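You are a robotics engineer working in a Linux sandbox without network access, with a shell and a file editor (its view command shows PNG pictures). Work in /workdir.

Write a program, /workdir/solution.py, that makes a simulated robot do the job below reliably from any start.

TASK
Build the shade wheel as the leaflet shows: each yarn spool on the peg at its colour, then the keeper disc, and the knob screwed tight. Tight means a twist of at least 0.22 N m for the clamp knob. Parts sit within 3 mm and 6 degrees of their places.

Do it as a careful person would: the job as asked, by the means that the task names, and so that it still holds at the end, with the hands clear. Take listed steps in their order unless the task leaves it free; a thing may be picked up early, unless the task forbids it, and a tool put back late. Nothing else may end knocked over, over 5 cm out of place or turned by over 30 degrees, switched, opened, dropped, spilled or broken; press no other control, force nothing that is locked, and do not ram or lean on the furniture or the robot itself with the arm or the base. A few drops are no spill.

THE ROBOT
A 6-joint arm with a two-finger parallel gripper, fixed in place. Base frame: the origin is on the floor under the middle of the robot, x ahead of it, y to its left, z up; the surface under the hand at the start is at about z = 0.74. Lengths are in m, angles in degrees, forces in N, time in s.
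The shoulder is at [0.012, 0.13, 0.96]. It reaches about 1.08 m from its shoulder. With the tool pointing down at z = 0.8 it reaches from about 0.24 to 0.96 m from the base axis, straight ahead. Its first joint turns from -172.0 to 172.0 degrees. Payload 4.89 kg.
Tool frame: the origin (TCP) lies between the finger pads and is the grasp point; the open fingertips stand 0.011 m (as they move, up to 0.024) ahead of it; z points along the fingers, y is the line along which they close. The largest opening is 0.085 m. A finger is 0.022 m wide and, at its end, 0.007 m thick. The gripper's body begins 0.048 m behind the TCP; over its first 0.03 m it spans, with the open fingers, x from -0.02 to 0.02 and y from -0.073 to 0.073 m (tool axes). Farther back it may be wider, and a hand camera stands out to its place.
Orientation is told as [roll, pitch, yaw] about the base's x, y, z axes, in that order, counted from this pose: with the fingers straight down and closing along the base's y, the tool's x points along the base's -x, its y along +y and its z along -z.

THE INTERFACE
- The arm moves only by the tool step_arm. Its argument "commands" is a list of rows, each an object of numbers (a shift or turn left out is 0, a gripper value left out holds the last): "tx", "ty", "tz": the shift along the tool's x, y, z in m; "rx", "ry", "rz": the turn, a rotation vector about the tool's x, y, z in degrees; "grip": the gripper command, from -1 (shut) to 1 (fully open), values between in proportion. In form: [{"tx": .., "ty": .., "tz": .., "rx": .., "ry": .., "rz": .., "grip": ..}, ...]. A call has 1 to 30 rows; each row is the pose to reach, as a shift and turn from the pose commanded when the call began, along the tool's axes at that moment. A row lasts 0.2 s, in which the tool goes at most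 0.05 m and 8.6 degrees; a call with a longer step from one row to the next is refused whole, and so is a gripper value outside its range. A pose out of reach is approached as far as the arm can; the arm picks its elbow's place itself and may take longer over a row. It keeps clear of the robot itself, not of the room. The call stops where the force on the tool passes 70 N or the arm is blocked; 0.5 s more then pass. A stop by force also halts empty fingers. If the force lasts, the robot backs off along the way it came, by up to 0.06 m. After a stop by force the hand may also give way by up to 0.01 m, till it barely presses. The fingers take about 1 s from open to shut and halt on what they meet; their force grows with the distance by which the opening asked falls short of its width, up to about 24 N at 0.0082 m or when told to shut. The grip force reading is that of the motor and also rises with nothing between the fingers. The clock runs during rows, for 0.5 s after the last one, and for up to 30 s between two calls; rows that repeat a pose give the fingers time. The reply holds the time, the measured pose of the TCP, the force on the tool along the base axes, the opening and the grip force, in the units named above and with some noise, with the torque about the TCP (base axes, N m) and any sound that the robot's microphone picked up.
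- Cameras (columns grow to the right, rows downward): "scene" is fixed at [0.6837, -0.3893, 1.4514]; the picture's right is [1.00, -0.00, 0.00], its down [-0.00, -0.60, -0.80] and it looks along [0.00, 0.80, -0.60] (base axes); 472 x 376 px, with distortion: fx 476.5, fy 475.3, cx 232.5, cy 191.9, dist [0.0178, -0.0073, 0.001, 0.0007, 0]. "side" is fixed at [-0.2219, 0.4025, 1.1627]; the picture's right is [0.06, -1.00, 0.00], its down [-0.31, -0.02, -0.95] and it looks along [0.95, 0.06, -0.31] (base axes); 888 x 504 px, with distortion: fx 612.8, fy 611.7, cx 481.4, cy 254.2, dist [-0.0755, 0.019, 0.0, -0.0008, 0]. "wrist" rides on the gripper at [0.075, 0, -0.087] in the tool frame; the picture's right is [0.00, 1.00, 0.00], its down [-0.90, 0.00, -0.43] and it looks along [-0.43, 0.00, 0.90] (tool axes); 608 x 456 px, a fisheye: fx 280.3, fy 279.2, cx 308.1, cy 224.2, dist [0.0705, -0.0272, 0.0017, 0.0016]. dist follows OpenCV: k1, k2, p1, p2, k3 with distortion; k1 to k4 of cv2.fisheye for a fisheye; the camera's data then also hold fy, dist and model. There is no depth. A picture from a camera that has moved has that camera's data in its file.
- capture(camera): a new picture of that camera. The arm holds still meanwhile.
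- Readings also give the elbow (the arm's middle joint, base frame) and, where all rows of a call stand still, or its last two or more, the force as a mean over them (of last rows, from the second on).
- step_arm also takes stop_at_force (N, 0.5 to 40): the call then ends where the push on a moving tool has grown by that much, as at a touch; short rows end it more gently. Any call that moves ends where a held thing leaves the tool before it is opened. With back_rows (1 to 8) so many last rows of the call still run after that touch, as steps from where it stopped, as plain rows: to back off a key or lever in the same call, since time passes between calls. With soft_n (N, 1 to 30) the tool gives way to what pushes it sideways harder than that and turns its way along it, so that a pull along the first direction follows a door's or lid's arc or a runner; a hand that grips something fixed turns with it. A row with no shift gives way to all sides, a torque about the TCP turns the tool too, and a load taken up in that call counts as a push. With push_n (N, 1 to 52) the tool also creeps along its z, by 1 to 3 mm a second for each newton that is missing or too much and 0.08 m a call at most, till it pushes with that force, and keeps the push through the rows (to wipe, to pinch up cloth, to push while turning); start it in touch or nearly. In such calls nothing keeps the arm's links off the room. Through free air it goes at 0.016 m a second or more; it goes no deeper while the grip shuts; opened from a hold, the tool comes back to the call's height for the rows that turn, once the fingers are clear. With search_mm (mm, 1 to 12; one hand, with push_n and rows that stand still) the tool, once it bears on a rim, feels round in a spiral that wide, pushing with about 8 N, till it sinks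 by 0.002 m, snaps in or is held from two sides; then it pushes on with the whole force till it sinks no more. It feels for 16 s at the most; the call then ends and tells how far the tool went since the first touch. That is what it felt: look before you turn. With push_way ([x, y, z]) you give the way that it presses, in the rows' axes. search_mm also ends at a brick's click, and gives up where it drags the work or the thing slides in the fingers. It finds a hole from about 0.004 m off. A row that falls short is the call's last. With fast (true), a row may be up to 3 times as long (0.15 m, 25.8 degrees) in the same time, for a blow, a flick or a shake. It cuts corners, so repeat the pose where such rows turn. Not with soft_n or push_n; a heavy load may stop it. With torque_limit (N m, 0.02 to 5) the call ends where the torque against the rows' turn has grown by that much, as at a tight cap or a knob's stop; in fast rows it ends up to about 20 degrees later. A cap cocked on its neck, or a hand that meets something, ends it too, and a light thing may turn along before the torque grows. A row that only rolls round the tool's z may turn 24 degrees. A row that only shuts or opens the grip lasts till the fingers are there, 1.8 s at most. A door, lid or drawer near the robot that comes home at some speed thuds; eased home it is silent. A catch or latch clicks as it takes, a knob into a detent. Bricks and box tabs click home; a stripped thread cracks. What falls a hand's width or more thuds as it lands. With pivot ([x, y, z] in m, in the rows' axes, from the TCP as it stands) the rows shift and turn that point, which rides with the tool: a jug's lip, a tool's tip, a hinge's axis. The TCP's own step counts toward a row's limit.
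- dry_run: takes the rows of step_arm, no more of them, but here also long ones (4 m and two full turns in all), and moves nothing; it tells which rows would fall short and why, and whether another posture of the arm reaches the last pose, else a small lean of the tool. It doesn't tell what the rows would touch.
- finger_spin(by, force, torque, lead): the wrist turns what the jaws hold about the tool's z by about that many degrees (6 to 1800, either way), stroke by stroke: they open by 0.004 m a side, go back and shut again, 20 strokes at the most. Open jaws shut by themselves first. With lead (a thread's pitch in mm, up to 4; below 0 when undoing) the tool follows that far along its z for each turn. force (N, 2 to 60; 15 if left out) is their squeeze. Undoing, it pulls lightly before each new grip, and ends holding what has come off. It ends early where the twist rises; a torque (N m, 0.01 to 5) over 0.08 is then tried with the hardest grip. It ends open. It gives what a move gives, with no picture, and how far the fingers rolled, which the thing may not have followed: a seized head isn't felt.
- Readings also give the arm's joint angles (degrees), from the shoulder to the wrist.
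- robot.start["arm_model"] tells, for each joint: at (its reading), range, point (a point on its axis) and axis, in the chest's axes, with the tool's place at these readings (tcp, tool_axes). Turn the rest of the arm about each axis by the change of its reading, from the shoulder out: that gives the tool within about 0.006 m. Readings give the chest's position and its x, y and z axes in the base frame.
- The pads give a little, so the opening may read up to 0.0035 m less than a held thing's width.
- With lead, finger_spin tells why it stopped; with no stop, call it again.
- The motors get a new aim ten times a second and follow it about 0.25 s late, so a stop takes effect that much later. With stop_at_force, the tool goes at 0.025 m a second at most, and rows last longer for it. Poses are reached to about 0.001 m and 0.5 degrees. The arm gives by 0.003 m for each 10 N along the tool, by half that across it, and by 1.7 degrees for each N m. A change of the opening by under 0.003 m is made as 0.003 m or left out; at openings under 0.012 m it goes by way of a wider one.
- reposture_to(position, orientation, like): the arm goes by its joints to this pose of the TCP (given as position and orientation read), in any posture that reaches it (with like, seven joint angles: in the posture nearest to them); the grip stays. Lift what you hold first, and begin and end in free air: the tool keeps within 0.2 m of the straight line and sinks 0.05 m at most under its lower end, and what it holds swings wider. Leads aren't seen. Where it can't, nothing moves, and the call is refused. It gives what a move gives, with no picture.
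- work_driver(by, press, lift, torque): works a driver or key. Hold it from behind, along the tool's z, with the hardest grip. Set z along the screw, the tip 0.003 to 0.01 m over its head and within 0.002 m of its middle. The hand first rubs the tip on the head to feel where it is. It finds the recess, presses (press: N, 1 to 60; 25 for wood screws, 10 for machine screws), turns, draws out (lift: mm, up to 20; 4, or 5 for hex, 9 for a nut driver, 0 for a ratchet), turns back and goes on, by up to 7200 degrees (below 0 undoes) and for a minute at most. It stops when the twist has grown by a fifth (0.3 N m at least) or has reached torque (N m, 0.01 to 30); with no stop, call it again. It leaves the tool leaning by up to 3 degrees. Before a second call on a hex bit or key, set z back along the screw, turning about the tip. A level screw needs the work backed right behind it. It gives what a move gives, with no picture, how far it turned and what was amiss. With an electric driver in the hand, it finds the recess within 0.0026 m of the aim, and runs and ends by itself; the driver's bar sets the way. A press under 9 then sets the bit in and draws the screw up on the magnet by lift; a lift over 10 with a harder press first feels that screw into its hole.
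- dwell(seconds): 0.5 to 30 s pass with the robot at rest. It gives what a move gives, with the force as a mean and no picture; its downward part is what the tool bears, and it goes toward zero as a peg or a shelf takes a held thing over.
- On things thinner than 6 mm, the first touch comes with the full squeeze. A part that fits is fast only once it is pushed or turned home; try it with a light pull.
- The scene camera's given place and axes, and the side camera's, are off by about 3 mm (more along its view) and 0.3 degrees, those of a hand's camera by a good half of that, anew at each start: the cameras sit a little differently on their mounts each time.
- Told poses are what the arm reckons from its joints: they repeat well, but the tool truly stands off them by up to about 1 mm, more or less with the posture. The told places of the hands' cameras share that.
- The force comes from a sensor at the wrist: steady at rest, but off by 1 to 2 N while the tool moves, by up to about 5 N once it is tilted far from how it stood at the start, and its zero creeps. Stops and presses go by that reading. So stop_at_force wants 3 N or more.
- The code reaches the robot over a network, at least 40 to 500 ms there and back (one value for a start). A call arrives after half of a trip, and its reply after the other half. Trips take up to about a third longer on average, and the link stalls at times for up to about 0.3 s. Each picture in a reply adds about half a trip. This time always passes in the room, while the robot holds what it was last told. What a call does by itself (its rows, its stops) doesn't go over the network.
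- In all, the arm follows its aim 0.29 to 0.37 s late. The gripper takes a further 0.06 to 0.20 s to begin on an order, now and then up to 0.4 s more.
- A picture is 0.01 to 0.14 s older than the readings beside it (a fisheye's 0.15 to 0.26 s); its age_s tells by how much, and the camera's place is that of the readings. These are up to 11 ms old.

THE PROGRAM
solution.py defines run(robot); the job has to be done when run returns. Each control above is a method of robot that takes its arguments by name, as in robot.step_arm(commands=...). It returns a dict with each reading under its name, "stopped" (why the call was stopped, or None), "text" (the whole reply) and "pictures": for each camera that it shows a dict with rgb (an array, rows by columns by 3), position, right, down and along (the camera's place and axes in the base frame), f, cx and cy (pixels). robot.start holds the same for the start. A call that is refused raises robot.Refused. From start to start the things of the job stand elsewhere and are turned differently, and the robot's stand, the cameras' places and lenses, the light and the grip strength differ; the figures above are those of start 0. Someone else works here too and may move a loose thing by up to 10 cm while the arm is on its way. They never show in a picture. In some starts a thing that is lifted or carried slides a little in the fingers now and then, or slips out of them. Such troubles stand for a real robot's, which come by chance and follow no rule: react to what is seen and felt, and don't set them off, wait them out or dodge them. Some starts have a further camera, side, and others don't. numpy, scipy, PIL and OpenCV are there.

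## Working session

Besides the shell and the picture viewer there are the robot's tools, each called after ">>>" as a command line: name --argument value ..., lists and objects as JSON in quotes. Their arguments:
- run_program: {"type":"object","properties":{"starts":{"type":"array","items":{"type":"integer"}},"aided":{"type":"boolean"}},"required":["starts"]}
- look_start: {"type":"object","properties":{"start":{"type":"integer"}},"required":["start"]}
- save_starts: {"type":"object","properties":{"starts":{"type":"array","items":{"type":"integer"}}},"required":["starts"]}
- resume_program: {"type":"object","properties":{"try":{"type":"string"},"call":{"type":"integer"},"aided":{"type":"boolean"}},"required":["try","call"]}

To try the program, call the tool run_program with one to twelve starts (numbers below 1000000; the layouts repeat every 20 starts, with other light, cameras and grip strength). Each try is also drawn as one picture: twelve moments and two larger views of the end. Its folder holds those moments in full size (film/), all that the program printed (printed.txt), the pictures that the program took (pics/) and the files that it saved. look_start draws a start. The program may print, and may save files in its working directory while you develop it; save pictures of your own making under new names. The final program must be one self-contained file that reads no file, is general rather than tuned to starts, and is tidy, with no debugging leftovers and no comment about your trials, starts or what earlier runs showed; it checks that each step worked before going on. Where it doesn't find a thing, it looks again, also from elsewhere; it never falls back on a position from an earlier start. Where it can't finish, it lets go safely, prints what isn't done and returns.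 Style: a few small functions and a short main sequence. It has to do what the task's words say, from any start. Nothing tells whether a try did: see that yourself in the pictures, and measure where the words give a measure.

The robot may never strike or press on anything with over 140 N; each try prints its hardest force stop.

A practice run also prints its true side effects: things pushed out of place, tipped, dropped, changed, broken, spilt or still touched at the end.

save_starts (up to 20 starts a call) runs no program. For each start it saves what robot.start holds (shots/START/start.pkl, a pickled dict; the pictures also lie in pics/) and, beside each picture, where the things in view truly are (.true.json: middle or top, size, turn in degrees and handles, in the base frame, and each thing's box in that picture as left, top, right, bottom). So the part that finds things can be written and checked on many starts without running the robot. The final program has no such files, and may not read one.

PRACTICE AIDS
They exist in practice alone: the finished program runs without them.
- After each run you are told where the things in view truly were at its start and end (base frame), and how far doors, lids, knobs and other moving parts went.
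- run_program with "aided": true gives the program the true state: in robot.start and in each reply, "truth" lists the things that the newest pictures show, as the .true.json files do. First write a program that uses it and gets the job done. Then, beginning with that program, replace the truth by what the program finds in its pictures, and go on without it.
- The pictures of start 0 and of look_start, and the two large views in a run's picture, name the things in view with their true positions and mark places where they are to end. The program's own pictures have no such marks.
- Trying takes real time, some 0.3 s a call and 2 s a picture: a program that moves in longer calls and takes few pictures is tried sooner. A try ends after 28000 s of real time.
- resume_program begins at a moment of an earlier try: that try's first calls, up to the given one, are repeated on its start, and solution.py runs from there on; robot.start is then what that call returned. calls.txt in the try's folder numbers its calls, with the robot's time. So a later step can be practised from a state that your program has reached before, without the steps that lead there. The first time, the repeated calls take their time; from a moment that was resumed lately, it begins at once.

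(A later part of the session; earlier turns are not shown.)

```bash
cd /workdir && cat mk.sh && wc -l part1.py part2.py && cat part1.py
```

```text
#!/bin/sh
cd /workdir; if [ "$1" = final ]; then cat part1.py part2.py > solution.py; else cat part1.py part2.py dbg.py > solution.py; fi; python -m py_compile solution.py && wc -l solution.py
  388 part1.py
  522 part2.py
  910 total
"""Build the shade wheel: nine yarn spools on their pegs, the keeper disc, the clamp knob.

Parts are found by colour and measured by fitting their outlines to the hand camera's
pictures. Lengths are in m and angles in degrees, in the robot's base frame.
"""
from itertools import combinations, product
from typing import NamedTuple

import cv2
import numpy as np
from scipy.ndimage import binary_fill_holes, map_coordinates
from scipy.spatial.transform import Rotation

# ---------------------------------------------------------------- the things of the job

# The leaflet's order of work, which is also the order round the rim, anticlockwise.
COLOURS = ("red", "orange", "yellow", "green", "teal", "blue", "purple", "pink", "brown")

# Least and most hue, least and most chroma, in logarithmic opponent colours.
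TINTS = {"red": (14, 43, 0.42, 9), "orange": (48, 69, 0.58, 9), "yellow": (75, 100, 0.55, 9),
         "green": (120, 170, 0.24, 9), "teal": (203, 230, 0.37, 9), "blue": (238, 272, 0.30, 9),
         "purple": (280, 320, 0.22, 9), "pink": (335, 370, 0.33, 9), "brown": (32, 59, 0.19, 0.58),
         "disc": (62, 82, 0.25, 0.62)}

TABLE_Z = 0.74
BOARD_HEIGHT, WHEEL_HEIGHT, WHEEL_RADIUS = 0.009, 0.0245, 0.11
RIM_INNER, RIM_OUTER, RIM_HALF_ANGLE = 0.0907, 0.1056, 17.65
PEG_CIRCLE, PEG_HEIGHT, COLUMN_HEIGHT, STUD_HEIGHT = 0.070, 0.036, 0.0455, 0.0835
LEAFLET_WIDTH, LEAFLET_LENGTH, LEAFLET_LEAN = 0.42, 0.30, 30


class Shape(NamedTuple):
    """A turned part, about its middle."""
    radius: float
    half_height: float
    grip_width: float
    grip_back: float  # how far the TCP stays short of the middle
    rings: tuple  # its profile, as (radius, height)


SPOOL = Shape(0.018, 0.0225, 0.036, 0.0135, ((0.0163, -0.0205), (0.018, -0.017), (0.018, 0.017), (0.0163, 0.0205)))
DISC = Shape(0.062, 0.0115, 0.032, 0.0195, ((0.062, -0.0065),))
KNOB = Shape(0.018, 0.0135, 0.036, 0.0155, ((0.010, -0.0135), (0.0173, -0.0053), (0.0173, 0.0114), (0.010, 0.0135)))
BORE_RADIUS, THREAD_RADIUS = 0.0043, 0.0038
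SHAPES = {**dict.fromkeys(COLOURS, SPOOL), "disc": DISC, "knob": KNOB}

# ---------------------------------------------------------------- geometry

UP = np.array([0.0, 0.0, 1.0])


class Pose(NamedTuple):
    """A place and the three axes, as columns. A part's axis is its z."""
    p: np.ndarray
    R: np.ndarray

    @property
    def z(self):
        return self.R[:, 2]

    def __matmul__(self, other):
        return Pose(self.p + self.R @ other.p, self.R @ other.R)

    def inverse(self):
        return Pose(-self.R.T @ self.p, self.R.T)

    def shifted(self, by):
        return Pose(self.p + by, self.R)

    def nudged(self, step):
        """Shifted by step[:3] and turned by step[3:] (radians), along its own axes."""
        return self @ Pose(step[:3], Rotation.from_rotvec(step[3:]).as_matrix())

    def place(self, points):
        return self.p + points @ self.R.T


def turn(axis, degrees):
    return Rotation.from_euler(axis, degrees, degrees=True).as_matrix()


def heading(degrees):
    angle = np.radians(degrees)
    return np.stack([np.cos(angle), np.sin(angle), 0 * angle], -1)


def bearing(vector):
    return np.degrees(np.arctan2(vector[1], vector[0]))


def unit(vectors):
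    return vectors / (np.linalg.norm(vectors, axis=-1, keepdims=True) + 1e-12)


def angle_between(a, b):
    return np.degrees(np.arccos(np.clip(a @ b, -1, 1)))


def tipped(tilt, towards):
    """Axes whose z is tipped from upright towards a bearing, and whose y stays level."""
    return turn("z", towards) @ turn("y", tilt)


# ---------------------------------------------------------------- pictures

OPPONENT = np.array([[1, -1, 0], [1, 1, -2]]).T / np.sqrt([2, 6])
WARM_WHITE = np.array([0.06, 0.12])


class View:
    """A picture with its camera, corrected by the mount's error and the light's colour."""

    def __init__(self, picture, mount=np.zeros(6), white=WARM_WHITE):
        self.picture = picture
        axes = np.column_stack([picture[k] for k in ("right", "down", "along")])
        self.camera = Pose(np.array(picture["position"]), axes).nudged(mount)
        self.rgb = cv2.GaussianBlur(picture["rgb"].astype(np.float32), (0, 0), 0.7)
        self.tint = np.log(self.rgb + 6) @ OPPONENT - white
        self.hue = np.degrees(np.arctan2(self.tint[..., 1], self.tint[..., 0]))
        self.chroma = np.linalg.norm(self.tint, axis=2)
        self.brightness = self.rgb.max(2) / np.percentile(self.rgb.max(2), 80)
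        self.masks = {"dark": -np.log(self.brightness + 0.05), "paper": np.log(self.rgb.min(2) + 40)}

    def project(self, points):
        pic, k = self.picture, self.picture["dist"]
        x, y, z = np.moveaxis((points - self.camera.p) @ self.camera.R, -1, 0)
        if pic["model"] == "fisheye":
            r = np.hypot(x, y) + 1e-12
            theta = np.minimum(np.arctan2(r, z), 1.5)
            scale = theta * np.polyval([*k[::-1], 1], theta ** 2) / r
        else:
            z = np.maximum(z, 1e-3)
            scale = np.polyval([k[1], k[0], 1], np.minimum((x * x + y * y) / z ** 2, 1.5)) / z
        return np.stack([pic["f"] * x * scale + pic["cx"], pic["fy"] * y * scale + pic["cy"]], -1)

    def ray(self, pixel):
        """The line of sight through a pixel of the hand camera."""
        pic = self.picture
        lens = np.array([[pic["f"], 0, pic["cx"]], [0, pic["fy"], pic["cy"]], [0, 0, 1]])
        x, y = cv2.fisheye.undistortPoints(np.array([[pixel]], float), lens, np.array(pic["dist"]))[0, 0]
        return self.camera.R @ unit(np.array([x, y, 1]))

    def mask(self, name):
        """1 where a pixel has the colour of that part, else 0."""
        if name not in self.masks:
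            if name == "knob":
                found = (self.brightness < 0.42) & (self.chroma < 0.2)
            else:
                low, high, least, most = TINTS[name]
                found = ((self.hue - low) % 360 < high - low) & (self.chroma > least) & (self.chroma < most)
            self.masks[name] = cv2.medianBlur(found.astype(np.uint8), 3).astype(np.float32)
        return self.masks[name]


def sample(image, pixels):
    """The image's values at these (column, row) places; zero outside it."""
    if image.ndim == 3:
        return np.stack([sample(layer, pixels) for layer in np.moveaxis(image, 2, 0)], -1)
    return map_coordinates(image, [pixels[..., 1], pixels[..., 0]], order=1)


# ---------------------------------------------------------------- fitting outlines to pictures

def silhouette(view, pose, rings):
    """Points spread along the outline of these rings, with the outward normals in the picture."""
    circle = heading(np.arange(0, 360, 7.5))
    points = pose.place(np.vstack([r * circle + h * UP for r, h in rings]))
    pixels = view.project(points)
    hull = cv2.convexHull(pixels.astype(np.float32), returnPoints=False).ravel()
    hull = np.append(hull, hull[0])
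    sides = np.diff(pixels[hull], axis=0)
    run = np.append(0, np.cumsum(np.linalg.norm(sides, axis=1)))
    count = int(max(rings)[0] / 0.0003)
    at = (np.arange(count) + 0.5) / count * run[-1]
    along = unit(sides[np.clip(np.searchsorted(run, at) - 1, 0, len(sides) - 1)])
    spread = np.stack([np.interp(at, run, coordinate) for coordinate in points[hull].T], 1)
    return spread, along[:, ::-1] * [1, -1]


def part_outline(view, name, pose):
    """Yields (colour, points, normals): the part's silhouette and the dark bore in its facing end."""
    shape = SHAPES[name]
    yield "dark" if shape is KNOB else name, *silhouette(view, pose, shape.rings)
    facing = unit(view.camera.p - pose.p) @ pose.z
    if shape is not KNOB and abs(facing) > 0.55:
        yield "dark", *silhouette(view, pose, [(BORE_RADIUS, shape.half_height * np.sign(facing))])


def wheel_outline(view, pose):
    """Yields (colour, points, normals) for the borders of the nine fields on the rim."""
    arc = heading(np.linspace(-15.5, 15.5, 10))
    radii = np.linspace(RIM_INNER + 0.003, RIM_OUTER - 0.003, 5)[:, None]
    left, right = heading(RIM_HALF_ANGLE), heading(-RIM_HALF_ANGLE)
    border = np.vstack([RIM_INNER * arc, RIM_OUTER * arc, radii * left, radii * right])
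    along = np.vstack([np.cross(UP, arc), -np.cross(UP, arc), [left] * 5, [-right] * 5])
    for k, colour in enumerate(COLOURS):
        field = Pose(pose.p, pose.R @ turn("z", 40 * k))
        points = field.place(border)
        tangents = unit(view.project(field.place(border + 1e-4 * along)) - view.project(points))
        yield colour, points, tangents[:, ::-1] * [1, -1]


def leaflet_outline(view, pose):
    """Yields (colour, points, normals) for the sheet's four edges."""
    half, length = LEAFLET_WIDTH / 2, LEAFLET_LENGTH
    corners = pose.place(np.array([(0, -half, 0), (0, half, 0), (0, half, length), (0, -half, length)]))
    for start, end in zip(corners, np.roll(corners, -1, axis=0)):
        points = np.linspace(start, end, 30)[1:-1]
        tangents = unit(view.project(points + 1e-4 * (end - start)) - view.project(points))
        yield "paper", points, tangents[:, ::-1] * [1, -1]


def outline(view, name, pose):
    if name in SHAPES:
        return part_outline(view, name, pose)
    return wheel_outline(view, pose) if name == "wheel" else leaflet_outline(view, pose)


def edge_offsets(view, colour, points, normals, reach):
    """How many pixels out along each normal the colour's edge lies; nan where there is none."""
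    steps = np.arange(-reach - 2.5, reach + 2.6, 0.5)
    lines = view.project(points)[:, None] + steps[:, None] * normals[:, None]
    rgb, mask = sample(view.rgb, lines), sample(view.mask(colour), lines)
    slope = np.linalg.norm(rgb[:, 5:-3] - rgb[:, 3:-5], axis=2)
    strength = slope * (mask[:, :-8] - mask[:, 8:])
    best, rows = strength[:, 1:-1].argmax(1) + 1, np.arange(len(points))
    before, peak, after = (slope[rows, best + i] for i in (-1, 0, 1))
    between = np.clip((after - before) / np.maximum(4 * peak - 2 * before - 2 * after, 1e-6), -2, 2)
    in_picture = (rgb[:, [0, -1]].max(2) > 0).all(1)
    return np.where((strength[rows, best] > 2.5) & in_picture, steps[best + 4] + between / 2, np.nan)


def edge_equations(views, name, pose, reach):
    """The edges' offsets, and how they change with the part's pose and the camera's mount."""
    slopes, offsets = [], []
    for view in views:
        for colour, points, normals in outline(view, name, pose):
            moved = view.project(points[:, None] + 1e-5 * np.eye(3)) - view.project(points)[:, None]
            gain = np.einsum("nij,nj->ni", moved, normals) / 1e-5
            by_pose, by_mount = (np.hstack([gain @ R, np.cross(points - p, gain) @ R]) for p, R in (pose, view.camera))
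            slopes.append(np.hstack([by_pose, -by_mount]))
            offsets.append(edge_offsets(view, colour, points, normals, reach))
    return np.vstack(slopes), np.concatenate(offsets)


def robust_step(slopes, offsets, gone, slack, noise):
    """The least-squares step, heedless of stray edges, that keeps gone + step within the slack."""
    seen = ~np.isnan(offsets)
    slopes, offsets, step = slopes[seen, :len(slack)] * slack, offsets[seen], np.zeros(len(slack))
    for spread in (3, 2, 1, 1, 1):
        weighted = slopes.T / (1 + ((offsets - slopes @ step) / (spread * noise)) ** 2) ** 2
        step = np.linalg.solve(weighted @ slopes + np.eye(len(slack)), weighted @ offsets - gone / slack)
    return step * slack


def leeway(mm, degrees):
    """How far a pose may be off along and about its own three axes."""
    return np.append(np.array(mm) / 1000, np.radians(degrees)) + 1e-7


def fit(views, name, pose, slack, reaches=(8, 5, 3, 2, 2)):
    """The pose that puts the outline on the pictures' edges, and the share of it that is on them."""
    gone = np.zeros(6)
    for reach in reaches:
        step = robust_step(*edge_equations(views, name, pose, reach), gone, slack, noise=0.4 * reach)
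        pose, gone = pose.nudged(step), gone + step
    return pose, np.mean(np.abs(edge_equations(views, name, pose, 2)[1]) < 1)


def best_fit(views, name, starts, slack, **options):
    return max((fit(views, name, start, slack, **options) for start in starts), key=lambda found: found[1])


def calibrate(pictures, wheel, white):
    """The hand camera's mounting error and the wheel's pose, from pictures of its rim."""
    slack = np.append(leeway([20, 20, 20], [0, 0, 10]), leeway([3, 3, 3], [0.3, 0.3, 0.3]))
    gone = np.zeros(12)
    for reach in (12, 8, 5, 3, 2, 2):
        views = [View(picture, gone[6:], white) for picture in pictures]
        step = robust_step(*edge_equations(views, "wheel", wheel, reach), gone, slack, noise=0.4 * reach)
        wheel, gone = wheel.nudged(step[:6]), gone + step
    return gone[6:], wheel


# ---------------------------------------------------------------- finding things

def spot_wheel(views):
    """Roughly where the rim's nine colours lie in their order, or None."""
    cell, face = 0.004, TABLE_Z + BOARD_HEIGHT + WHEEL_HEIGHT
    grid = np.stack(np.meshgrid(np.arange(-0.3, 1.2, cell), np.arange(-1, 1, cell), face, indexing="ij"), -1)[:, :, 0]
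    maps = np.max([[sample(view.mask(colour), pixels) for colour in COLOURS]
                   for view, pixels in ((view, view.project(grid)) for view in views)], 0)
    maps = [cv2.GaussianBlur(layer, (0, 0), 1.5) for layer in maps]
    best, pose = 3.0, None
    for yaw in range(0, 360, 4):
        fields = heading(yaw + 40 * np.arange(9))[:, :2] * (RIM_INNER + RIM_OUTER) / 2 / cell
        votes = sum(np.roll(layer, -np.round(field).astype(int), (0, 1)) for layer, field in zip(maps, fields))
        if votes.max() > best:
            best, pose = votes.max(), Pose(grid.reshape(-1, 3)[votes.argmax()], turn("z", yaw))
    return pose


def face_white(picture, wheel):
    """The colour of the light, from the wheel's white face."""
    view = View(picture, white=0)
    return np.median(sample(view.tint, view.project(wheel.p + 0.05 * heading(np.arange(0, 360, 5)))), 0)


def paper_contrast(view, inside, outside):
    """How much whiter the points inside an outline are than those outside it."""
    white = view.mask("paper")
    paper, beside = sample(white, view.project(inside)), sample(white, view.project(outside))
    return (np.clip(paper - beside, -0.2, 0.2) * (beside > 0) * (paper > np.median(white))).mean(-1)


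def spot_leaflet(views, wheel):
    """Roughly where a white sheet stands behind the wheel: the middle of its foot, y along it, z up its face."""
    half, length = LEAFLET_WIDTH / 2, LEAFLET_LENGTH
    edges = [np.array([(0, side * (half + out), z) for side in (-1, 1) for z in np.linspace(0.02, 0.28, 10)]
                      + [(0, y, z) for z in (-out, length + out) for y in np.linspace(-0.19, 0.19, 14)])
             for out in (-0.006, 0.01)]
    offsets = np.array(list(product(np.arange(0.1, 0.36, 0.007), np.arange(-0.15, 0.15, 0.01), [-0.03])))
    best, pose = -np.inf, None
    for yaw in bearing(wheel.p) + np.arange(-60, 61, 2):
        feet, axes = wheel.p + offsets @ turn("z", yaw).T, tipped(LEAFLET_LEAN, yaw)
        inside, outside = (feet[:, None] + edge @ axes.T for edge in edges)
        score = sum(paper_contrast(view, inside, outside) for view in views)
        if score.max() > best:
            best, pose = score.max(), Pose(feet[score.argmax()], axes)
    return pose


def measure_leaflet(views, wheel):
    """The leaflet's pose, and how well it fits."""
    rough = spot_leaflet(views, wheel)
    shifts = np.array(list(product((-0.015, 0, 0.015), (-0.02, 0, 0.02), [0]))) @ turn("z", bearing(rough.z)).T
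    slack = leeway([10, 10, 3], [2, 1, 2])
    return best_fit(views, "leaflet", map(rough.shifted, shifts), slack, reaches=(12, 8, 5, 3, 2))


def sightings(view, name):
    """Lines of sight to the patches that have the part's colour and about its width."""
    patches = binary_fill_holes(cv2.morphologyEx(view.mask(name), cv2.MORPH_CLOSE, np.ones((3, 3))))
    depth = cv2.distanceTransform(patches.astype(np.uint8), cv2.DIST_L2, 5)
    count, labels = cv2.connectedComponents((depth > 3.5).astype(np.uint8))
    for label in range(1, count):
        rows, columns = np.nonzero(labels == label)
        thickness = depth[rows, columns]
        middle = thickness > 0.7 * thickness.max()
        ray = view.ray((columns[middle].mean(), rows[middle].mean()))
        distance = (view.camera.p[2] - TABLE_Z - 0.03) / max(-ray[2], 0.01)
        if 0.55 < thickness.max() * distance / view.picture["f"] / SHAPES[name].radius < 1.5:
            yield ray


def crossings(views, name):
    """The places on the table where lines of sight to the part meet, with the views that share them."""
    lines = [(view, ray) for view in views for ray in sightings(view, name)]
    places, tolerance = [], 0.4 * SHAPES[name].radius
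    for pair in combinations(lines, 2):
        if angle_between(pair[0][1], pair[1][1]) < 8 or pair[0][0] is pair[1][0]:
            continue
        across = [np.eye(3) - np.outer(ray, ray) for _, ray in pair]
        point = np.linalg.solve(sum(across), sum(a @ view.camera.p for a, (view, _) in zip(across, pair)))
        seen_in = [view for view, ray in lines if np.linalg.norm(np.cross(point - view.camera.p, ray)) < tolerance]
        is_new = all(np.linalg.norm(point - place) > 0.02 for place, _ in places)
        if is_new and len(seen_in) > 1 and -tolerance < point[2] - TABLE_Z < 0.15:
            places.append((point, seen_in))
    return places


def upturned_knob(views, point):
    """The pose and fit of the knob if it stands on its head, else None. Only its dark thread tells."""
    pose, support = fit(views, "knob", Pose(point, tipped(180, 0)), leeway([10, 10, 10], [0, 0, 0]))
    mouth = [(THREAD_RADIUS, -KNOB.half_height)]
    offsets = [edge_offsets(view, "dark", *silhouette(view, pose, mouth), 2) for view in views]
    return (pose, support) if np.mean(np.abs(offsets) < 1) > 0.6 else None


def measure_part(views, name, point):
    """The pose of a part seen at this point, upright, leaning or lying, and how well it fits."""
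    if name == "knob" and (upturned := upturned_knob(views, point)):
        return upturned
    upright = fit(views, name, Pose(point, np.eye(3)), leeway([10, 10, 10], [0, 0, 0]))
    tilts = (0, 15) if name == "disc" else (0, 25, 90)
    starts = [Pose(point, tipped(tilt, towards)) for tilt in tilts for towards in range(0, 360, 60 if tilt else 360)]
    free = best_fit(views, name, starts, leeway([10, 10, 10], [20, 20, 0]))
    return free if angle_between(free[0].z, UP) > 6 and free[1] > upright[1] + 0.04 else upright
```

```bash
cd /workdir && sed -n 1,420p part2.py
```

```text
# ---------------------------------------------------------------- the arm

DOWN = np.diag([-1.0, 1.0, -1.0])  # the tool's axes with the fingers straight down
SHOULDER = np.array([0.06, 0.0, 0.96])  # where the first two joint axes meet
CARRY_Z = TABLE_Z + 0.17  # from this height on, what the hand holds clears the stud
MOST_TWIST = 140  # keeps the last joint off its stops
FINGER_GAP = 0.0055  # between an open finger and the part
# Ever other sweeps over the board: how far to either side of the wheel, and how far in front of it.
SWEEPS = ((0.2, 0.11), (0.25, 0.3), (0.42, 0.08), (0.1, -0.02))
THREAD_PITCH, TORQUE = 1.25, 0.33  # mm, and N m: half as much again as counts as tight


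class Setback(Exception):
    """A step that did not work."""


def azimuth(point):
    return bearing(point - SHOULDER)


def posture(tool):
    """The tool's place, its lean as a rotation vector, and its yaw within a half turn of the arm's."""
    rotation = Rotation.from_matrix(tool.R @ DOWN)
    _, _, z, w = rotation.as_quat()
    yaw = azimuth(tool.p) + (np.degrees(2 * np.arctan2(z, w)) - azimuth(tool.p) + 180) % 360 - 180
    lean = rotation * Rotation.from_euler("z", -yaw, degrees=True)
    return np.array([*tool.p, *lean.as_rotvec(degrees=True), yaw])


def twist(tool):
    """How far the wrist is turned from the arm's plane."""
    return posture(tool)[6] - azimuth(tool.p)


def way(start, goal, pace):
    """Poses along the straight line from start to goal, at most a pace and 8 degrees apart."""
    a, b = posture(start), posture(goal)
    turning = np.linalg.norm(b[3:6] - a[3:6]) + abs(b[6] - a[6])
    count = 1 + int(max(np.linalg.norm(b[:3] - a[:3]) / pace, turning / 8))
    return [Pose(at[:3], Rotation.from_rotvec(at[3:6], degrees=True).as_matrix() @ turn("z", at[6]) @ DOWN)
            for at in np.linspace(a, b, count + 1)[1:]]


def reachable(tool):
    """Whether the two long links span the way from the shoulder to the wrist."""
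    centre = tool.p - 0.242 * tool.z - SHOULDER
    normal = heading(bearing(centre) + np.degrees(np.arccos(0.133 / max(np.hypot(*centre[:2]), 0.133))))
    return 0.25 < np.linalg.norm(centre + 0.1 * unit(np.cross(normal, tool.z)) - 0.133 * normal) < 0.808


def drawn_back(tool, height=CARRY_Z):
    """The pose backed off along the tool's axis to at least that height."""
    return tool.shifted(tool.z * max(height - tool.p[2], 0) / tool.z[2])


class Arm:
    """The robot, moved by poses of its tool."""

    def __init__(self, robot):
        self.robot = robot
        self.note(robot.start)

    def note(self, reading):
        """Keeps a reply's readings and tells why its call was stopped, if it was."""
        axes = Rotation.from_euler("xyz", reading["orientation"], degrees=True).as_matrix() @ DOWN
        self.tool, self.reading = Pose(np.array(reading["position"]), axes), reading
        return reading["stopped"]

    def push(self, goal, pace, **options):
        """Goes towards the goal; tells why it stopped on the way, if it did."""
        poses = [self.tool, *way(self.tool, goal, pace)]
        for first in range(0, len(poses) - 1, 20):
            steps = [poses[first].inverse() @ pose for pose in poses[first + 1:first + 21]]
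            rows = [dict(zip(("tx", "ty", "tz", "rx", "ry", "rz"),
                             map(float, (*step.p, *Rotation.from_matrix(step.R).as_rotvec(degrees=True)))))
                    for step in steps]
            if self.note(self.robot.step_arm(commands=rows, **options)):
                return self.reading["stopped"]
        return None

    def move(self, goal, pace=0.04, **options):
        if self.push(goal, pace, **options):
            raise Setback(self.reading["stopped"])

    def travel(self, goal):
        """Draws back to the carrying height and crosses over to the goal, which is at least as high."""
        if self.tool.p[2] < CARRY_Z - 0.003:
            self.move(drawn_back(self.tool), pace=0.02)
        self.move(goal)

    def grip(self, opening):
        self.note(self.robot.step_arm(commands=[{"grip": 2 * opening / 0.085 - 1}]))

    def picture(self):
        self.note(self.robot.dwell(seconds=0.5))
        return self.robot.capture(camera="wrist")["pictures"]["wrist"]


# ---------------------------------------------------------------- what is where

class Job:
    """The arm, and what is known of the things on the table."""

    def __init__(self, robot):
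        self.arm = Arm(robot)
        self.mount, self.white = np.zeros(6), WARM_WHITE
        self.wheel = self.leaflet = None
        self.overview = []  # views of the whole board
        self.loose = {}  # the poses of the parts that lie about
        self.seated = []
        self.held = self.hold = None  # the part in the hand, and its pose in the tool's frame

    def look(self):
        return View(self.arm.picture(), self.mount, self.white)

    def seat(self, name):
        """Where the part is to end."""
        if name in COLOURS:
            foot = PEG_CIRCLE * heading(40 * COLOURS.index(name))
        else:
            foot = UP * (COLUMN_HEIGHT + (2 * DISC.half_height if name == "knob" else 0))
        return self.wheel @ Pose(foot + SHAPES[name].half_height * UP, np.eye(3))


def vantage(point, height, aside=0.0, yaw=0.0, roll=0.0):
    """A pose within reach from which the hand camera sees the point."""
    facing = turn("z", azimuth(point))
    axes = facing @ turn("y", -10) @ turn("x", roll) @ turn("z", yaw) @ DOWN
    distance = max(np.hypot(*(point - SHOULDER)[:2]) - 0.04, 0.38)
    poses = [Pose(SHOULDER * [1, 1, 0] + facing @ [d, aside, height], axes) for d in np.arange(distance, 0.37, -0.01)]
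    return next(filter(reachable, poses), poses[-1])


def look_from(job, pose):
    job.arm.travel(pose)
    return job.look()


def track_wheel(job, views):
    """Refines the wheel's pose; tells whether these views show it about there."""
    pose, support = fit(views, "wheel", job.wheel, leeway([5, 5, 0], [0, 0, 3]))
    if support > 0.3:
        job.wheel = pose
    return support > 0.3


def find_wheel(job):
    """Finds the wheel, and measures the light's colour and the hand camera's mount on it."""
    hint = spot_wheel([View(job.arm.robot.capture(camera="scene")["pictures"]["scene"])])
    for place in ([hint.p] if hint else []) + [SHOULDER + 0.65 * heading(a) for a in (0, 40, 80, -40, -80)]:
        view = look_from(job, vantage(place, CARRY_Z + 0.14))
        wheel = spot_wheel([view])
        if wheel is None:
            continue
        poses = [vantage(wheel.p, CARRY_Z, yaw=yaw) for yaw in (-80, 80)]
        poses += [vantage(wheel.p, CARRY_Z + 0.03, aside=-0.003 * roll, roll=roll) for roll in (30, -30)]
        pictures = [view.picture] + [look_from(job, pose).picture for pose in poses]
        job.white = face_white(pictures[-1], wheel)
        job.mount, job.wheel = calibrate(pictures, wheel, job.white)
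        if track_wheel(job, [View(picture, job.mount, job.white) for picture in pictures]):
            return
    raise Setback("the wheel is not to be seen")


def can_rest(job, point):
    """Whether a part could lie there, unlike its picture on the leaflet."""
    off = point - job.wheel.p
    return off[2] + WHEEL_HEIGHT < 0.04 or np.hypot(*off[:2]) < WHEEL_RADIUS + 0.02


def recognise(job, views, name):
    """The part's pose, if these views show it where it last was or anywhere else."""
    last = job.loose.get(name)
    for places in ([(last.p, views)] if last else [], crossings(views, name)):
        found = [measure_part(seen_in, name, point) for point, seen_in in places if can_rest(job, point)]
        pose, support = max(found, key=lambda item: item[1], default=(None, 0))
        if support > 0.6:
            # A spool's ends look alike. One that lies is taken to have toppled away from the wheel.
            top = 2 * UP + (last.z if last else unit(pose.p - job.wheel.p))
            axis = -pose.z if name in COLOURS and pose.z @ top < 0 else pose.z
            return Pose(pose.p, tipped(angle_between(axis, UP), bearing(axis)))
    return None


def note_parts(job, views):
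    """Notes the loose parts that these views show, and returns them."""
    seen = {name: pose for name in SHAPES if name not in job.seated and (pose := recognise(job, views, name))}
    job.loose.update(seen)
    return seen


def survey(job, spread, nearer):
    """Looks over the board from three places."""
    outward = heading(azimuth(job.wheel.p))
    places = job.wheel.p - nearer * outward + np.outer([-spread, 0, spread], np.cross(UP, outward))
    views = [look_from(job, vantage(place, CARRY_Z + 0.12)) for place in places]
    note_parts(job, views)
    return views


def find_leaflet(job):
    """Surveys the board and measures the leaflet behind it, which the hand has to keep clear of."""
    for sweep in SWEEPS:
        job.overview += survey(job, *sweep)
        job.leaflet, support = measure_leaflet(job.overview, job.wheel)
        if support > 0.38:
            return
    raise Setback("the leaflet is not to be seen")


def locate(job, name):
    """Measures the part from two places close by. If it is not there, searches ever more widely."""
    for sweep in (None, *SWEEPS):
        if sweep:
            survey(job, *sweep)
        if name in job.loose:
            place = job.loose[name].p
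            height = max(CARRY_Z, place[2] + 0.125)
            views = [look_from(job, vantage(place, height, aside)) for aside in (-0.055, 0.055)]
            if np.hypot(*(place - job.wheel.p)[:2]) < WHEEL_RADIUS:
                track_wheel(job, views)
            if name in note_parts(job, views):
                return job.loose[name]
            del job.loose[name]
    raise Setback("it is not to be seen")


# ---------------------------------------------------------------- room for the hand

def hand_spheres(opening):
    """The hand as spheres (x, y, z, radius) in the tool's frame."""
    finger = [(x, out, z, 0.004) for x in (-0.007, 0, 0.007)
              for out, z in ((0.004, 0.018), (0.004, 0.004), (0.01, 0.012), (0.01, 0), (0.01, -0.012))]
    finger += [(x, 0.018, z, 0.012) for x in (-0.008, 0.008) for z in (-0.033, -0.055)]
    fingers = [(x, side * (opening / 2 + out), z, r) for x, out, z, r in finger for side in (-1, 1)]
    body = [(0, -0.02, -0.068, 0.02), (0, 0.02, -0.068, 0.02), (0, 0, -0.1, 0.038), (0, 0, -0.14, 0.038),
            (0, 0, -0.2, 0.06), (0, 0, -0.26, 0.07), (0.081, 0, -0.102, 0.022), (-0.043, 0, -0.101, 0.024)]
    return np.array(fingers + body)


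def obstacles(job, but):
    """Everything on the board but one part, as cylinders: middles, axes, radii and half heights."""
    wheel = job.wheel
    solids = [(wheel, WHEEL_RADIUS, -WHEEL_HEIGHT, 0), (wheel, 0.012, 0, COLUMN_HEIGHT), (wheel, 0.004, 0, STUD_HEIGHT)]
    solids += [(wheel.shifted(wheel.R @ heading(40 * k) * PEG_CIRCLE), 0.004, 0, PEG_HEIGHT) for k in range(9)]
    for name, pose in {**job.loose, **{name: job.seat(name) for name in job.seated}}.items():
        if name != but:
            radius, half, width, _, rings = SHAPES[name]
            solids += [(pose, radius, -half, rings[-1][1]), (pose, width / 2, -half, half)]
    rows = [(pose.p + pose.z * (low + top) / 2, pose.z, radius, (top - low) / 2) for pose, radius, low, top in solids]
    return [np.array(column) for column in zip(*rows)]


def clearance(job, solids, points, radii):
    """The least gap between these spheres and the cylinders or the leaflet."""
    middles, axes, widths, halves = solids
    offsets = points[:, None] - middles
    along = (offsets * axes).sum(2)
    beyond = np.stack([np.linalg.norm(offsets - along[..., None] * axes, axis=2) - widths, np.abs(along) - halves])
    to_solids = np.linalg.norm(np.maximum(beyond, 0), axis=0).min(1)
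    sheet = job.leaflet.inverse().place(points) - [0.1, 0, LEAFLET_LENGTH / 2]
    to_sheet = np.linalg.norm(np.maximum(np.abs(sheet) - [0.1, LEAFLET_WIDTH / 2, LEAFLET_LENGTH / 2], 0), axis=1)
    return np.min(np.minimum(to_solids, to_sheet) - radii)


def floor_under(job, points):
    """The height of the board, or of the table from the leaflet's foot on, where the board has ended."""
    behind = (points - job.leaflet.p) @ heading(bearing(job.leaflet.z)) > 0
    return job.wheel.p[2] - WHEEL_HEIGHT - BOARD_HEIGHT * behind


def is_workable(job, tool, hand):
    """Whether the arm can bring the tool there along its axis, with the hand above the board."""
    over_the_board = np.hypot(*(tool.p - 0.2 * tool.z - job.wheel.p)[:2]) < 0.35
    spheres = tool.place(hand[:, :3])
    return (angle_between(tool.z, -UP) < (58 if over_the_board else 32)
            and np.min(spheres[:, 2] - hand[:, 3] - floor_under(job, spheres)) > 0.0015
            and abs(twist(tool)) < MOST_TWIST and reachable(tool) and reachable(drawn_back(tool)))


def best_approach(job, name, part, holds, margin=0.001):
    """The roomiest (tool pose, hold) that has the part at this pose in one of these holds, or None."""
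    solids, hand = obstacles(job, but=name), hand_spheres(SHAPES[name].grip_width + 2 * FINGER_GAP)
    best, choice = -np.inf, None
    for hold, spin in product(holds, range(0, 360, 10)):
        tool = Pose(part.p, part.R @ turn("z", spin)) @ hold.inverse()
        if is_workable(job, tool, hand):
            back = drawn_back(tool).p - tool.p
            gap = min(clearance(job, solids, tool.place(hand[:, :3]) + t * back, hand[:, 3]) for t in (0, 0.15, 0.4, 1))
            merit = 1000 * min(gap, 0.02) - abs(twist(tool)) / 30 - angle_between(tool.z, -UP) / 5
            if gap > margin and merit > best:
                best, choice = merit, (tool, hold)
    return choice


def plan_grasp(job, name, part, tilts=(0, 12, 22, 45, 90, 75, 105, 65, 115, 135), margins=(0.005, 0.001)):
    """A grasp as near to the part's own axis, and as deep, as reach and room allow; or None."""
    for margin, tilt, shallow in product(margins, tilts, (0, 0.002, 0.004)):
        holds = [Pose((SHAPES[name].grip_back + shallow) * UP, DOWN @ turn("y", t)) for t in {tilt, -tilt}]
        if grasp := best_approach(job, name, part, holds, margin):
            return grasp
    return None


def bare_spots(job, name):
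    """Places round the wheel with room for the part, those first that look most like the bare board."""
    floor, radius = job.wheel.p - WHEEL_HEIGHT * UP, SHAPES[name].radius
    circle, solids = heading(np.arange(0, 360, 10)), obstacles(job, but=name)

    def blemish(view, spot):
        board = np.median(sample(view.tint, view.project(floor + 0.125 * circle)), 0)
        ring = sample(view.tint, view.project(spot + (radius + 0.025) * circle))
        return np.percentile(np.linalg.norm(ring - board, axis=1), 85)

    def rank(spot):
        return min(blemish(view, spot) for view in job.overview) + 0.2 * np.linalg.norm(spot - floor)

    spots = floor + np.vstack([distance * circle for distance in (0.18, 0.22, 0.26, 0.3)])
    free = [spot for spot in spots if clearance(job, solids, np.array([spot + 0.015 * UP]), radius) > 0.035]
    return sorted(free, key=rank)[:25]


def plan_rest(job):
    """Where and how to set the held part down: upright if the hold allows, else so that it can be stood up."""
    name, shape = job.held, SHAPES[job.held]
    spots = bare_spots(job, name)
    upright = [Pose(spot + shape.half_height * UP, np.eye(3)) for spot in spots]
    lying = [Pose(spot + shape.radius * UP, tipped(90, towards)) for spot in spots for towards in range(0, 360, 30)]
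    for rests, next_tilt in ((upright, 0), (lying, 45)):
        for margin, part in product((0.018, 0.008), rests):
            approach = best_approach(job, name, part, [job.hold], margin)
            if approach and plan_grasp(job, name, part, [next_tilt], [margin]):
                return approach[0]
    raise Setback("there is no room to set it down")


# ---------------------------------------------------------------- handling the parts

def still_held(job):
    return job.held is not None and abs(job.arm.reading["grip_width"] - SHAPES[job.held].grip_width) < 0.005


def measure_hold(job, view):
    """Measures how the part sits between the fingers; tells whether the view shows that clearly."""
    if not still_held(job):
        raise Setback("it slipped from the fingers")
    tool = job.arm.tool
    starts = [(tool @ job.hold).shifted(-slid * UP) for slid in (0, 0.005, 0.01)]
    pose, support = best_fit([view], job.held, starts, leeway([4, 0.5, 4], [0.5, 5, 0]))
    if support > 0.5:
        job.hold = tool.inverse() @ pose
    return support > 0.5


def pick(job, name, part):
    """Takes the part up; tells whether it is held along its axis."""
    arm, grasp = job.arm, plan_grasp(job, name, part)
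    if grasp is None:
        survey(job, *SWEEPS[0])
        raise Setback("there is no room to grasp it")
    tool, hold = grasp
    arm.travel(drawn_back(tool))
    arm.grip(SHAPES[name].grip_width + 2 * FINGER_GAP)
    arm.move(tool.shifted(-0.065 * tool.z), pace=0.02)
    seen, support = fit([job.look()], name, part, leeway([1.5, 1.5, 1.5], [0, 0, 0]))
    if support < 0.55:
        raise Setback("it has moved")
    arm.move(tool.shifted(seen.p - part.p), pace=0.005, stop_at_force=7)
    arm.grip(0)
    job.held, job.hold = name, hold
    if not still_held(job):
        raise Setback("the fingers missed it")
    arm.move(drawn_back(arm.tool), pace=0.02)
    return angle_between(hold.z, -UP) < 1


def let_go(job):
    """Opens the fingers and draws them back."""
    arm, name = job.arm, job.held
    job.loose[name], job.held = arm.tool @ job.hold, None
    arm.grip(SHAPES[name].grip_width + 2 * FINGER_GAP)
    arm.move(drawn_back(arm.tool), pace=0.02)


def set_down(job):
    """Frees the hand: what it still holds is lowered onto a bare spot until it touches."""
    arm = job.arm
    if not still_held(job):
        job.held = None
        arm.grip(0.06)
        return
    tool = plan_rest(job)
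    arm.travel(drawn_back(tool))
    measure_hold(job, job.look())
    tool = plan_rest(job)
    arm.travel(drawn_back(tool))
    arm.move(tool.shifted(-0.045 * tool.z), pace=0.02)
    arm.move(tool.shifted(0.008 * UP), pace=0.005, stop_at_force=7)
    if not arm.push(tool.shifted(-0.014 * UP), pace=0.002, stop_at_force=4) or not still_held(job):
        raise Setback("it did not come to rest")
    let_go(job)


def slip_on(job):
    """Lowers the held part over its peg or the stud."""
    arm, name = job.arm, job.held
    tip = job.wheel.p[2] + (PEG_HEIGHT if name in COLOURS else STUD_HEIGHT)
    depth = tip - (job.seat(name).p[2] - SHAPES[name].half_height)  # from meeting the tip to being seated
    for _ in range(3):
        approach = best_approach(job, name, job.seat(name), [job.hold])
        if approach is None:
            raise Setback("there is no room at its seat")
        axes = (approach[0] @ job.hold).R
        arm.travel(drawn_back(approach[0]))
        view = job.look()
        if not measure_hold(job, view):
            raise Setback("it sits askew in the fingers")
        if not track_wheel(job, [view]):
```

```bash
cd /workdir && sed -n 420,530p part2.py; cat dbg.py; cat drop.py
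```

```text
        if not track_wheel(job, [view]):
            find_wheel(job)
            continue
        goal = Pose(job.seat(name).p, axes) @ job.hold.inverse()
        above = goal.shifted((depth + 0.006) * UP)
        arm.move(above, pace=0.005, stop_at_force=7)
        arm.move(above)
        if name == "knob":
            arm.push(goal.shifted(0.005 * UP), pace=0.002, stop_at_force=4)
            arm.push(arm.tool, pace=0.002, push_n=5)
        else:
            arm.push(goal.shifted(-0.003 * UP), pace=0.002, stop_at_force=5)
        short = arm.tool.p[2] - goal.p[2]
        if still_held(job) and short < depth - 0.004:
            return
    raise Setback("it does not go on")


def start_thread(job):
    """Presses the held knob onto the stud and turns it until the thread has taken."""
    arm = job.arm
    knob = arm.tool @ job.hold
    turned = Pose(knob.p, turn("z", -min(MOST_TWIST + twist(arm.tool), 140)) @ knob.R)
    arm.push(turned @ job.hold.inverse(), pace=0.002, push_n=5, torque_limit=0.15)


def is_seated(job, name, part):
    """Whether the part stands on its seat; for the knob, anywhere on the thread above it."""
    off, play = part.p - job.seat(name).p, 0.011 if name == "knob" else 0.003
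    return np.hypot(*off[:2]) < 0.003 and abs(off[2]) < play and angle_between(part.z, UP) < 6


def mount(job, name):
    """Brings one part to its seat, by way of the board where it cannot be taken along its axis."""
    setbacks = 0
    for _ in range(14):
        try:
            set_down(job)
            part = locate(job, name)
            if is_seated(job, name, part):
                return
            if pick(job, name, part):
                slip_on(job)
                if name == "knob":
                    start_thread(job)
                let_go(job)
        except Setback as setback:
            print(f"{name}: {setback}")
            setbacks += 1
            if setbacks > 6:
                break
    raise Setback(f"the {name} part could not be put on")


def spin_down(job):
    """Spins the knob down the stud; tells whether the twist rose to the torque wanted."""
    arm = job.arm
    place = np.append(job.wheel.p[:2], job.loose["knob"].p[2] + KNOB.grip_back)
    tool = Pose(place, turn("z", azimuth(place)) @ DOWN)
    arm.grip(KNOB.grip_width + 2 * FINGER_GAP)
    look_from(job, drawn_back(tool))
    arm.move(tool, pace=0.005, stop_at_force=7)
    for _ in range(4):
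        if arm.note(arm.robot.finger_spin(by=720, lead=THREAD_PITCH, torque=TORQUE)):
            break
    tight = "torque asked for" in (arm.reading["stopped"] or "")
    arm.grip(0.06)
    return tight


def tighten(job):
    """Screws the knob tight, and sees that it has come down on the disc."""
    for _ in range(3):
        tight = spin_down(job)
        if np.linalg.norm(locate(job, "knob").p - job.seat("knob").p) < 0.003 and tight:
            return
    raise Setback("the knob did not come tight on the disc")


def withdraw(job):
    """Sets down what the hand may still hold, and lifts the hand clear."""
    try:
        set_down(job)
        job.arm.travel(vantage(job.arm.tool.p, CARRY_Z + 0.1))
    except (Setback, job.arm.robot.Refused) as setback:
        print("The hand is not clear:", setback)


def run(robot):
    job = Job(robot)
    try:
        find_wheel(job)
        find_leaflet(job)
        for name in SHAPES:
            mount(job, name)
            if name == "knob":
                tighten(job)
            del job.loose[name]
            job.seated.append(name)
        print("The shade wheel is built and its knob is tight.")
    except (Setback, robot.Refused) as setback:
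        print(f"Stopped: {setback}. Not done:", ", ".join(name for name in SHAPES if name not in job.seated))
    withdraw(job)


# ---------------------------------------------------------------- DEBUG (development only)
def _debug():
    import functools, pickle
    g = globals(); log = open("debug.txt", "w")
    def show(x):
        if isinstance(x, Pose): return f"P({np.round(x.p*1e3,1).tolist()} t{angle_between(np.abs(x.z[2:]),np.ones(1)):.1f}@{bearing(x.z):.0f} x@{bearing(x.R[:,0]):.1f})"
        if isinstance(x, (tuple, list)) and len(x) < 4: return "(" + ", ".join(map(show, x)) + ")"
        if isinstance(x, (float, np.floating)): return f"{x:.3f}"
        if isinstance(x, (str, int, bool, np.bool_)) or x is None: return str(x)
        return "."
    state = {"depth": 0, "calls": 0}
    def wrap(name, extra=None):
        f = g[name]
        @functools.wraps(f)
        def w(*a, **k):
            state["depth"] += 1
            if name == "mount": state["name"] = a[1]
            try:
                r = f(*a, **k)
            except Setback as e:
                print(" " * state["depth"], name, "SETBACK", e, file=log, flush=True); raise
            finally:
                state["depth"] -= 1
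            if name == "plan_grasp" and len(a) > 3: return r
            print(" " * state["depth"], name, *[x for x in a if isinstance(x, str)], "->", show(r), extra(*a) if extra else "", file=log, flush=True)
            return r
        g[name] = w
    for n in ("measure_leaflet", "plan_grasp", "locate", "plan_rest", "pick", "slip_on", "mount", "tighten", "start_thread"):
        wrap(n)
    wrap("find_wheel", lambda j: f"{show(j.wheel)} mount {np.round(j.mount[:3]*1e3,1)} {np.degrees(j.mount[3:]).round(2)} white {j.white.round(2)}")
    wrap("survey", lambda j, *a: " ".join(f"{n}{show(p)}" for n, p in j.loose.items()))
    wrap("measure_hold", lambda j, v: f"hold {np.round(j.hold.p*1e3,1)} tilt {np.degrees(j.hold.z[:2]).round(1)} sup {state['sup']:.2f}")
    wrap("track_wheel", lambda j, v: f"{show(j.wheel)} sup {state['sup']:.2f}")
    fit0 = g["fit"]; bf0 = g["best_fit"]; mp0 = g["measure_part"]; loc0 = g["locate"]
    def fit_(*a, **k):
        r = fit0(*a, **k); state["sup"] = r[1]
        if sys._getframe(1).f_code.co_name == "pick": print("    pregrasp", np.round((r[0].p - a[2].p) * 1e3, 1), f"sup {r[1]:.2f}", file=log)
        return r
    def bf_(*a, **k):
        r = bf0(*a, **k); state["sup"] = r[1]; return r
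    def mp_(*a, **k):
        r = mp0(*a, **k)
        if a[1] == state.get("name") and r[1] > .45: print("      measure", a[1], show(r), file=log)
        return r
    import sys
    g["fit"], g["best_fit"], g["measure_part"] = fit_, bf_, mp_
    note0 = Arm.note
    def note(self, r):
        s = note0(self, r); state["calls"] += 1
        if s or sys._getframe(1).f_code.co_name == "spin_down" or (sys._getframe(1).f_code.co_name == "push" and sys._getframe(1).f_locals["options"]):
            print("    call", r["clock"], r["position"], r["orientation"], r["ft_force"], r["moment"], r["grip_width"], r["grip_force"], "TOUCH" if s and "changed by as much" in s else s, r.get("fingers rolled", ""), file=log, flush=True)
        return s
    Arm.note = note
    job0 = Job.__init__
    def init(self, robot):
        job0(self, robot); state["job"] = self
        arm = self.arm; state["cmd"] = arm.tool; lag = open("lag.txt", "w")
        class Proxy:
            def __getattr__(_, n):
                f = getattr(robot, n)
                if n not in ("step_arm", "dwell", "finger_spin"): return f
                def w(**k):
                    r = f(**k)
                    t = Pose(np.array(r["position"]), Rotation.from_euler("xyz", r["orientation"], degrees=True).as_matrix() @ DOWN)
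                    if n == "step_arm":
                        row = k["commands"][-1]; v = np.array([row.get(q, 0) for q in ("tx", "ty", "tz", "rx", "ry", "rz")]); v[3:] = np.radians(v[3:])
                        new = state["cmd"].nudged(v)
                        if r["stopped"] or "push_n" in k: new = new.shifted(UP * (t.p[2] - new.p[2]))
                        state["cmd"] = new
                    c = state["cmd"]
                    print(n, len(k.get("commands", ())), [q for q in k if q != "commands"], r["clock"], np.round((t.p - c.p) * 1e3, 1), Rotation.from_matrix(t.R @ c.R.T).as_rotvec(degrees=True).round(1), bool(r["stopped"]), file=lag, flush=True)
                    return r
                return w
        arm.robot = Proxy()
    Job.__init__ = init
_debug()

# ---------------------------------------------------------------- DEBUG: forced drops (development only)
def _drops():
    g = globals(); slip0 = g["slip_on"]; st = {}
    def slip(job):
        if not st:
            rng = np.random.default_rng(int(abs(job.arm.robot.start["position"][0]) * 1e4))
            for n in [*rng.choice(COLOURS, 2, replace=False), "disc", "knob"]: st[str(n)] = rng.uniform(.25, 1.1)
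            st["_"] = 0
        f = st.pop(job.held, None)
        if f is None: return slip0(job)
        arm = job.arm; a = best_approach(job, job.held, job.seat(job.held), [job.hold])
        poses = way(arm.tool, drawn_back(a[0]), .04); poses += [poses[-1]] * 3; k = int(f * (len(poses) - 3)) - 1
        rows = []
        for i, p in enumerate(poses[:30]):
            s = arm.tool.inverse() @ p
            rows.append(dict(zip(("tx", "ty", "tz", "rx", "ry", "rz"), map(float, (*s.p, *Rotation.from_matrix(s.R).as_rotvec(degrees=True))))))
            if i >= k: rows[-1]["grip"] = .3
        arm.note(arm.robot.step_arm(commands=rows))
        raise Setback(f"DROP {f:.2f}")
    g["slip_on"] = slip
_drops()
```

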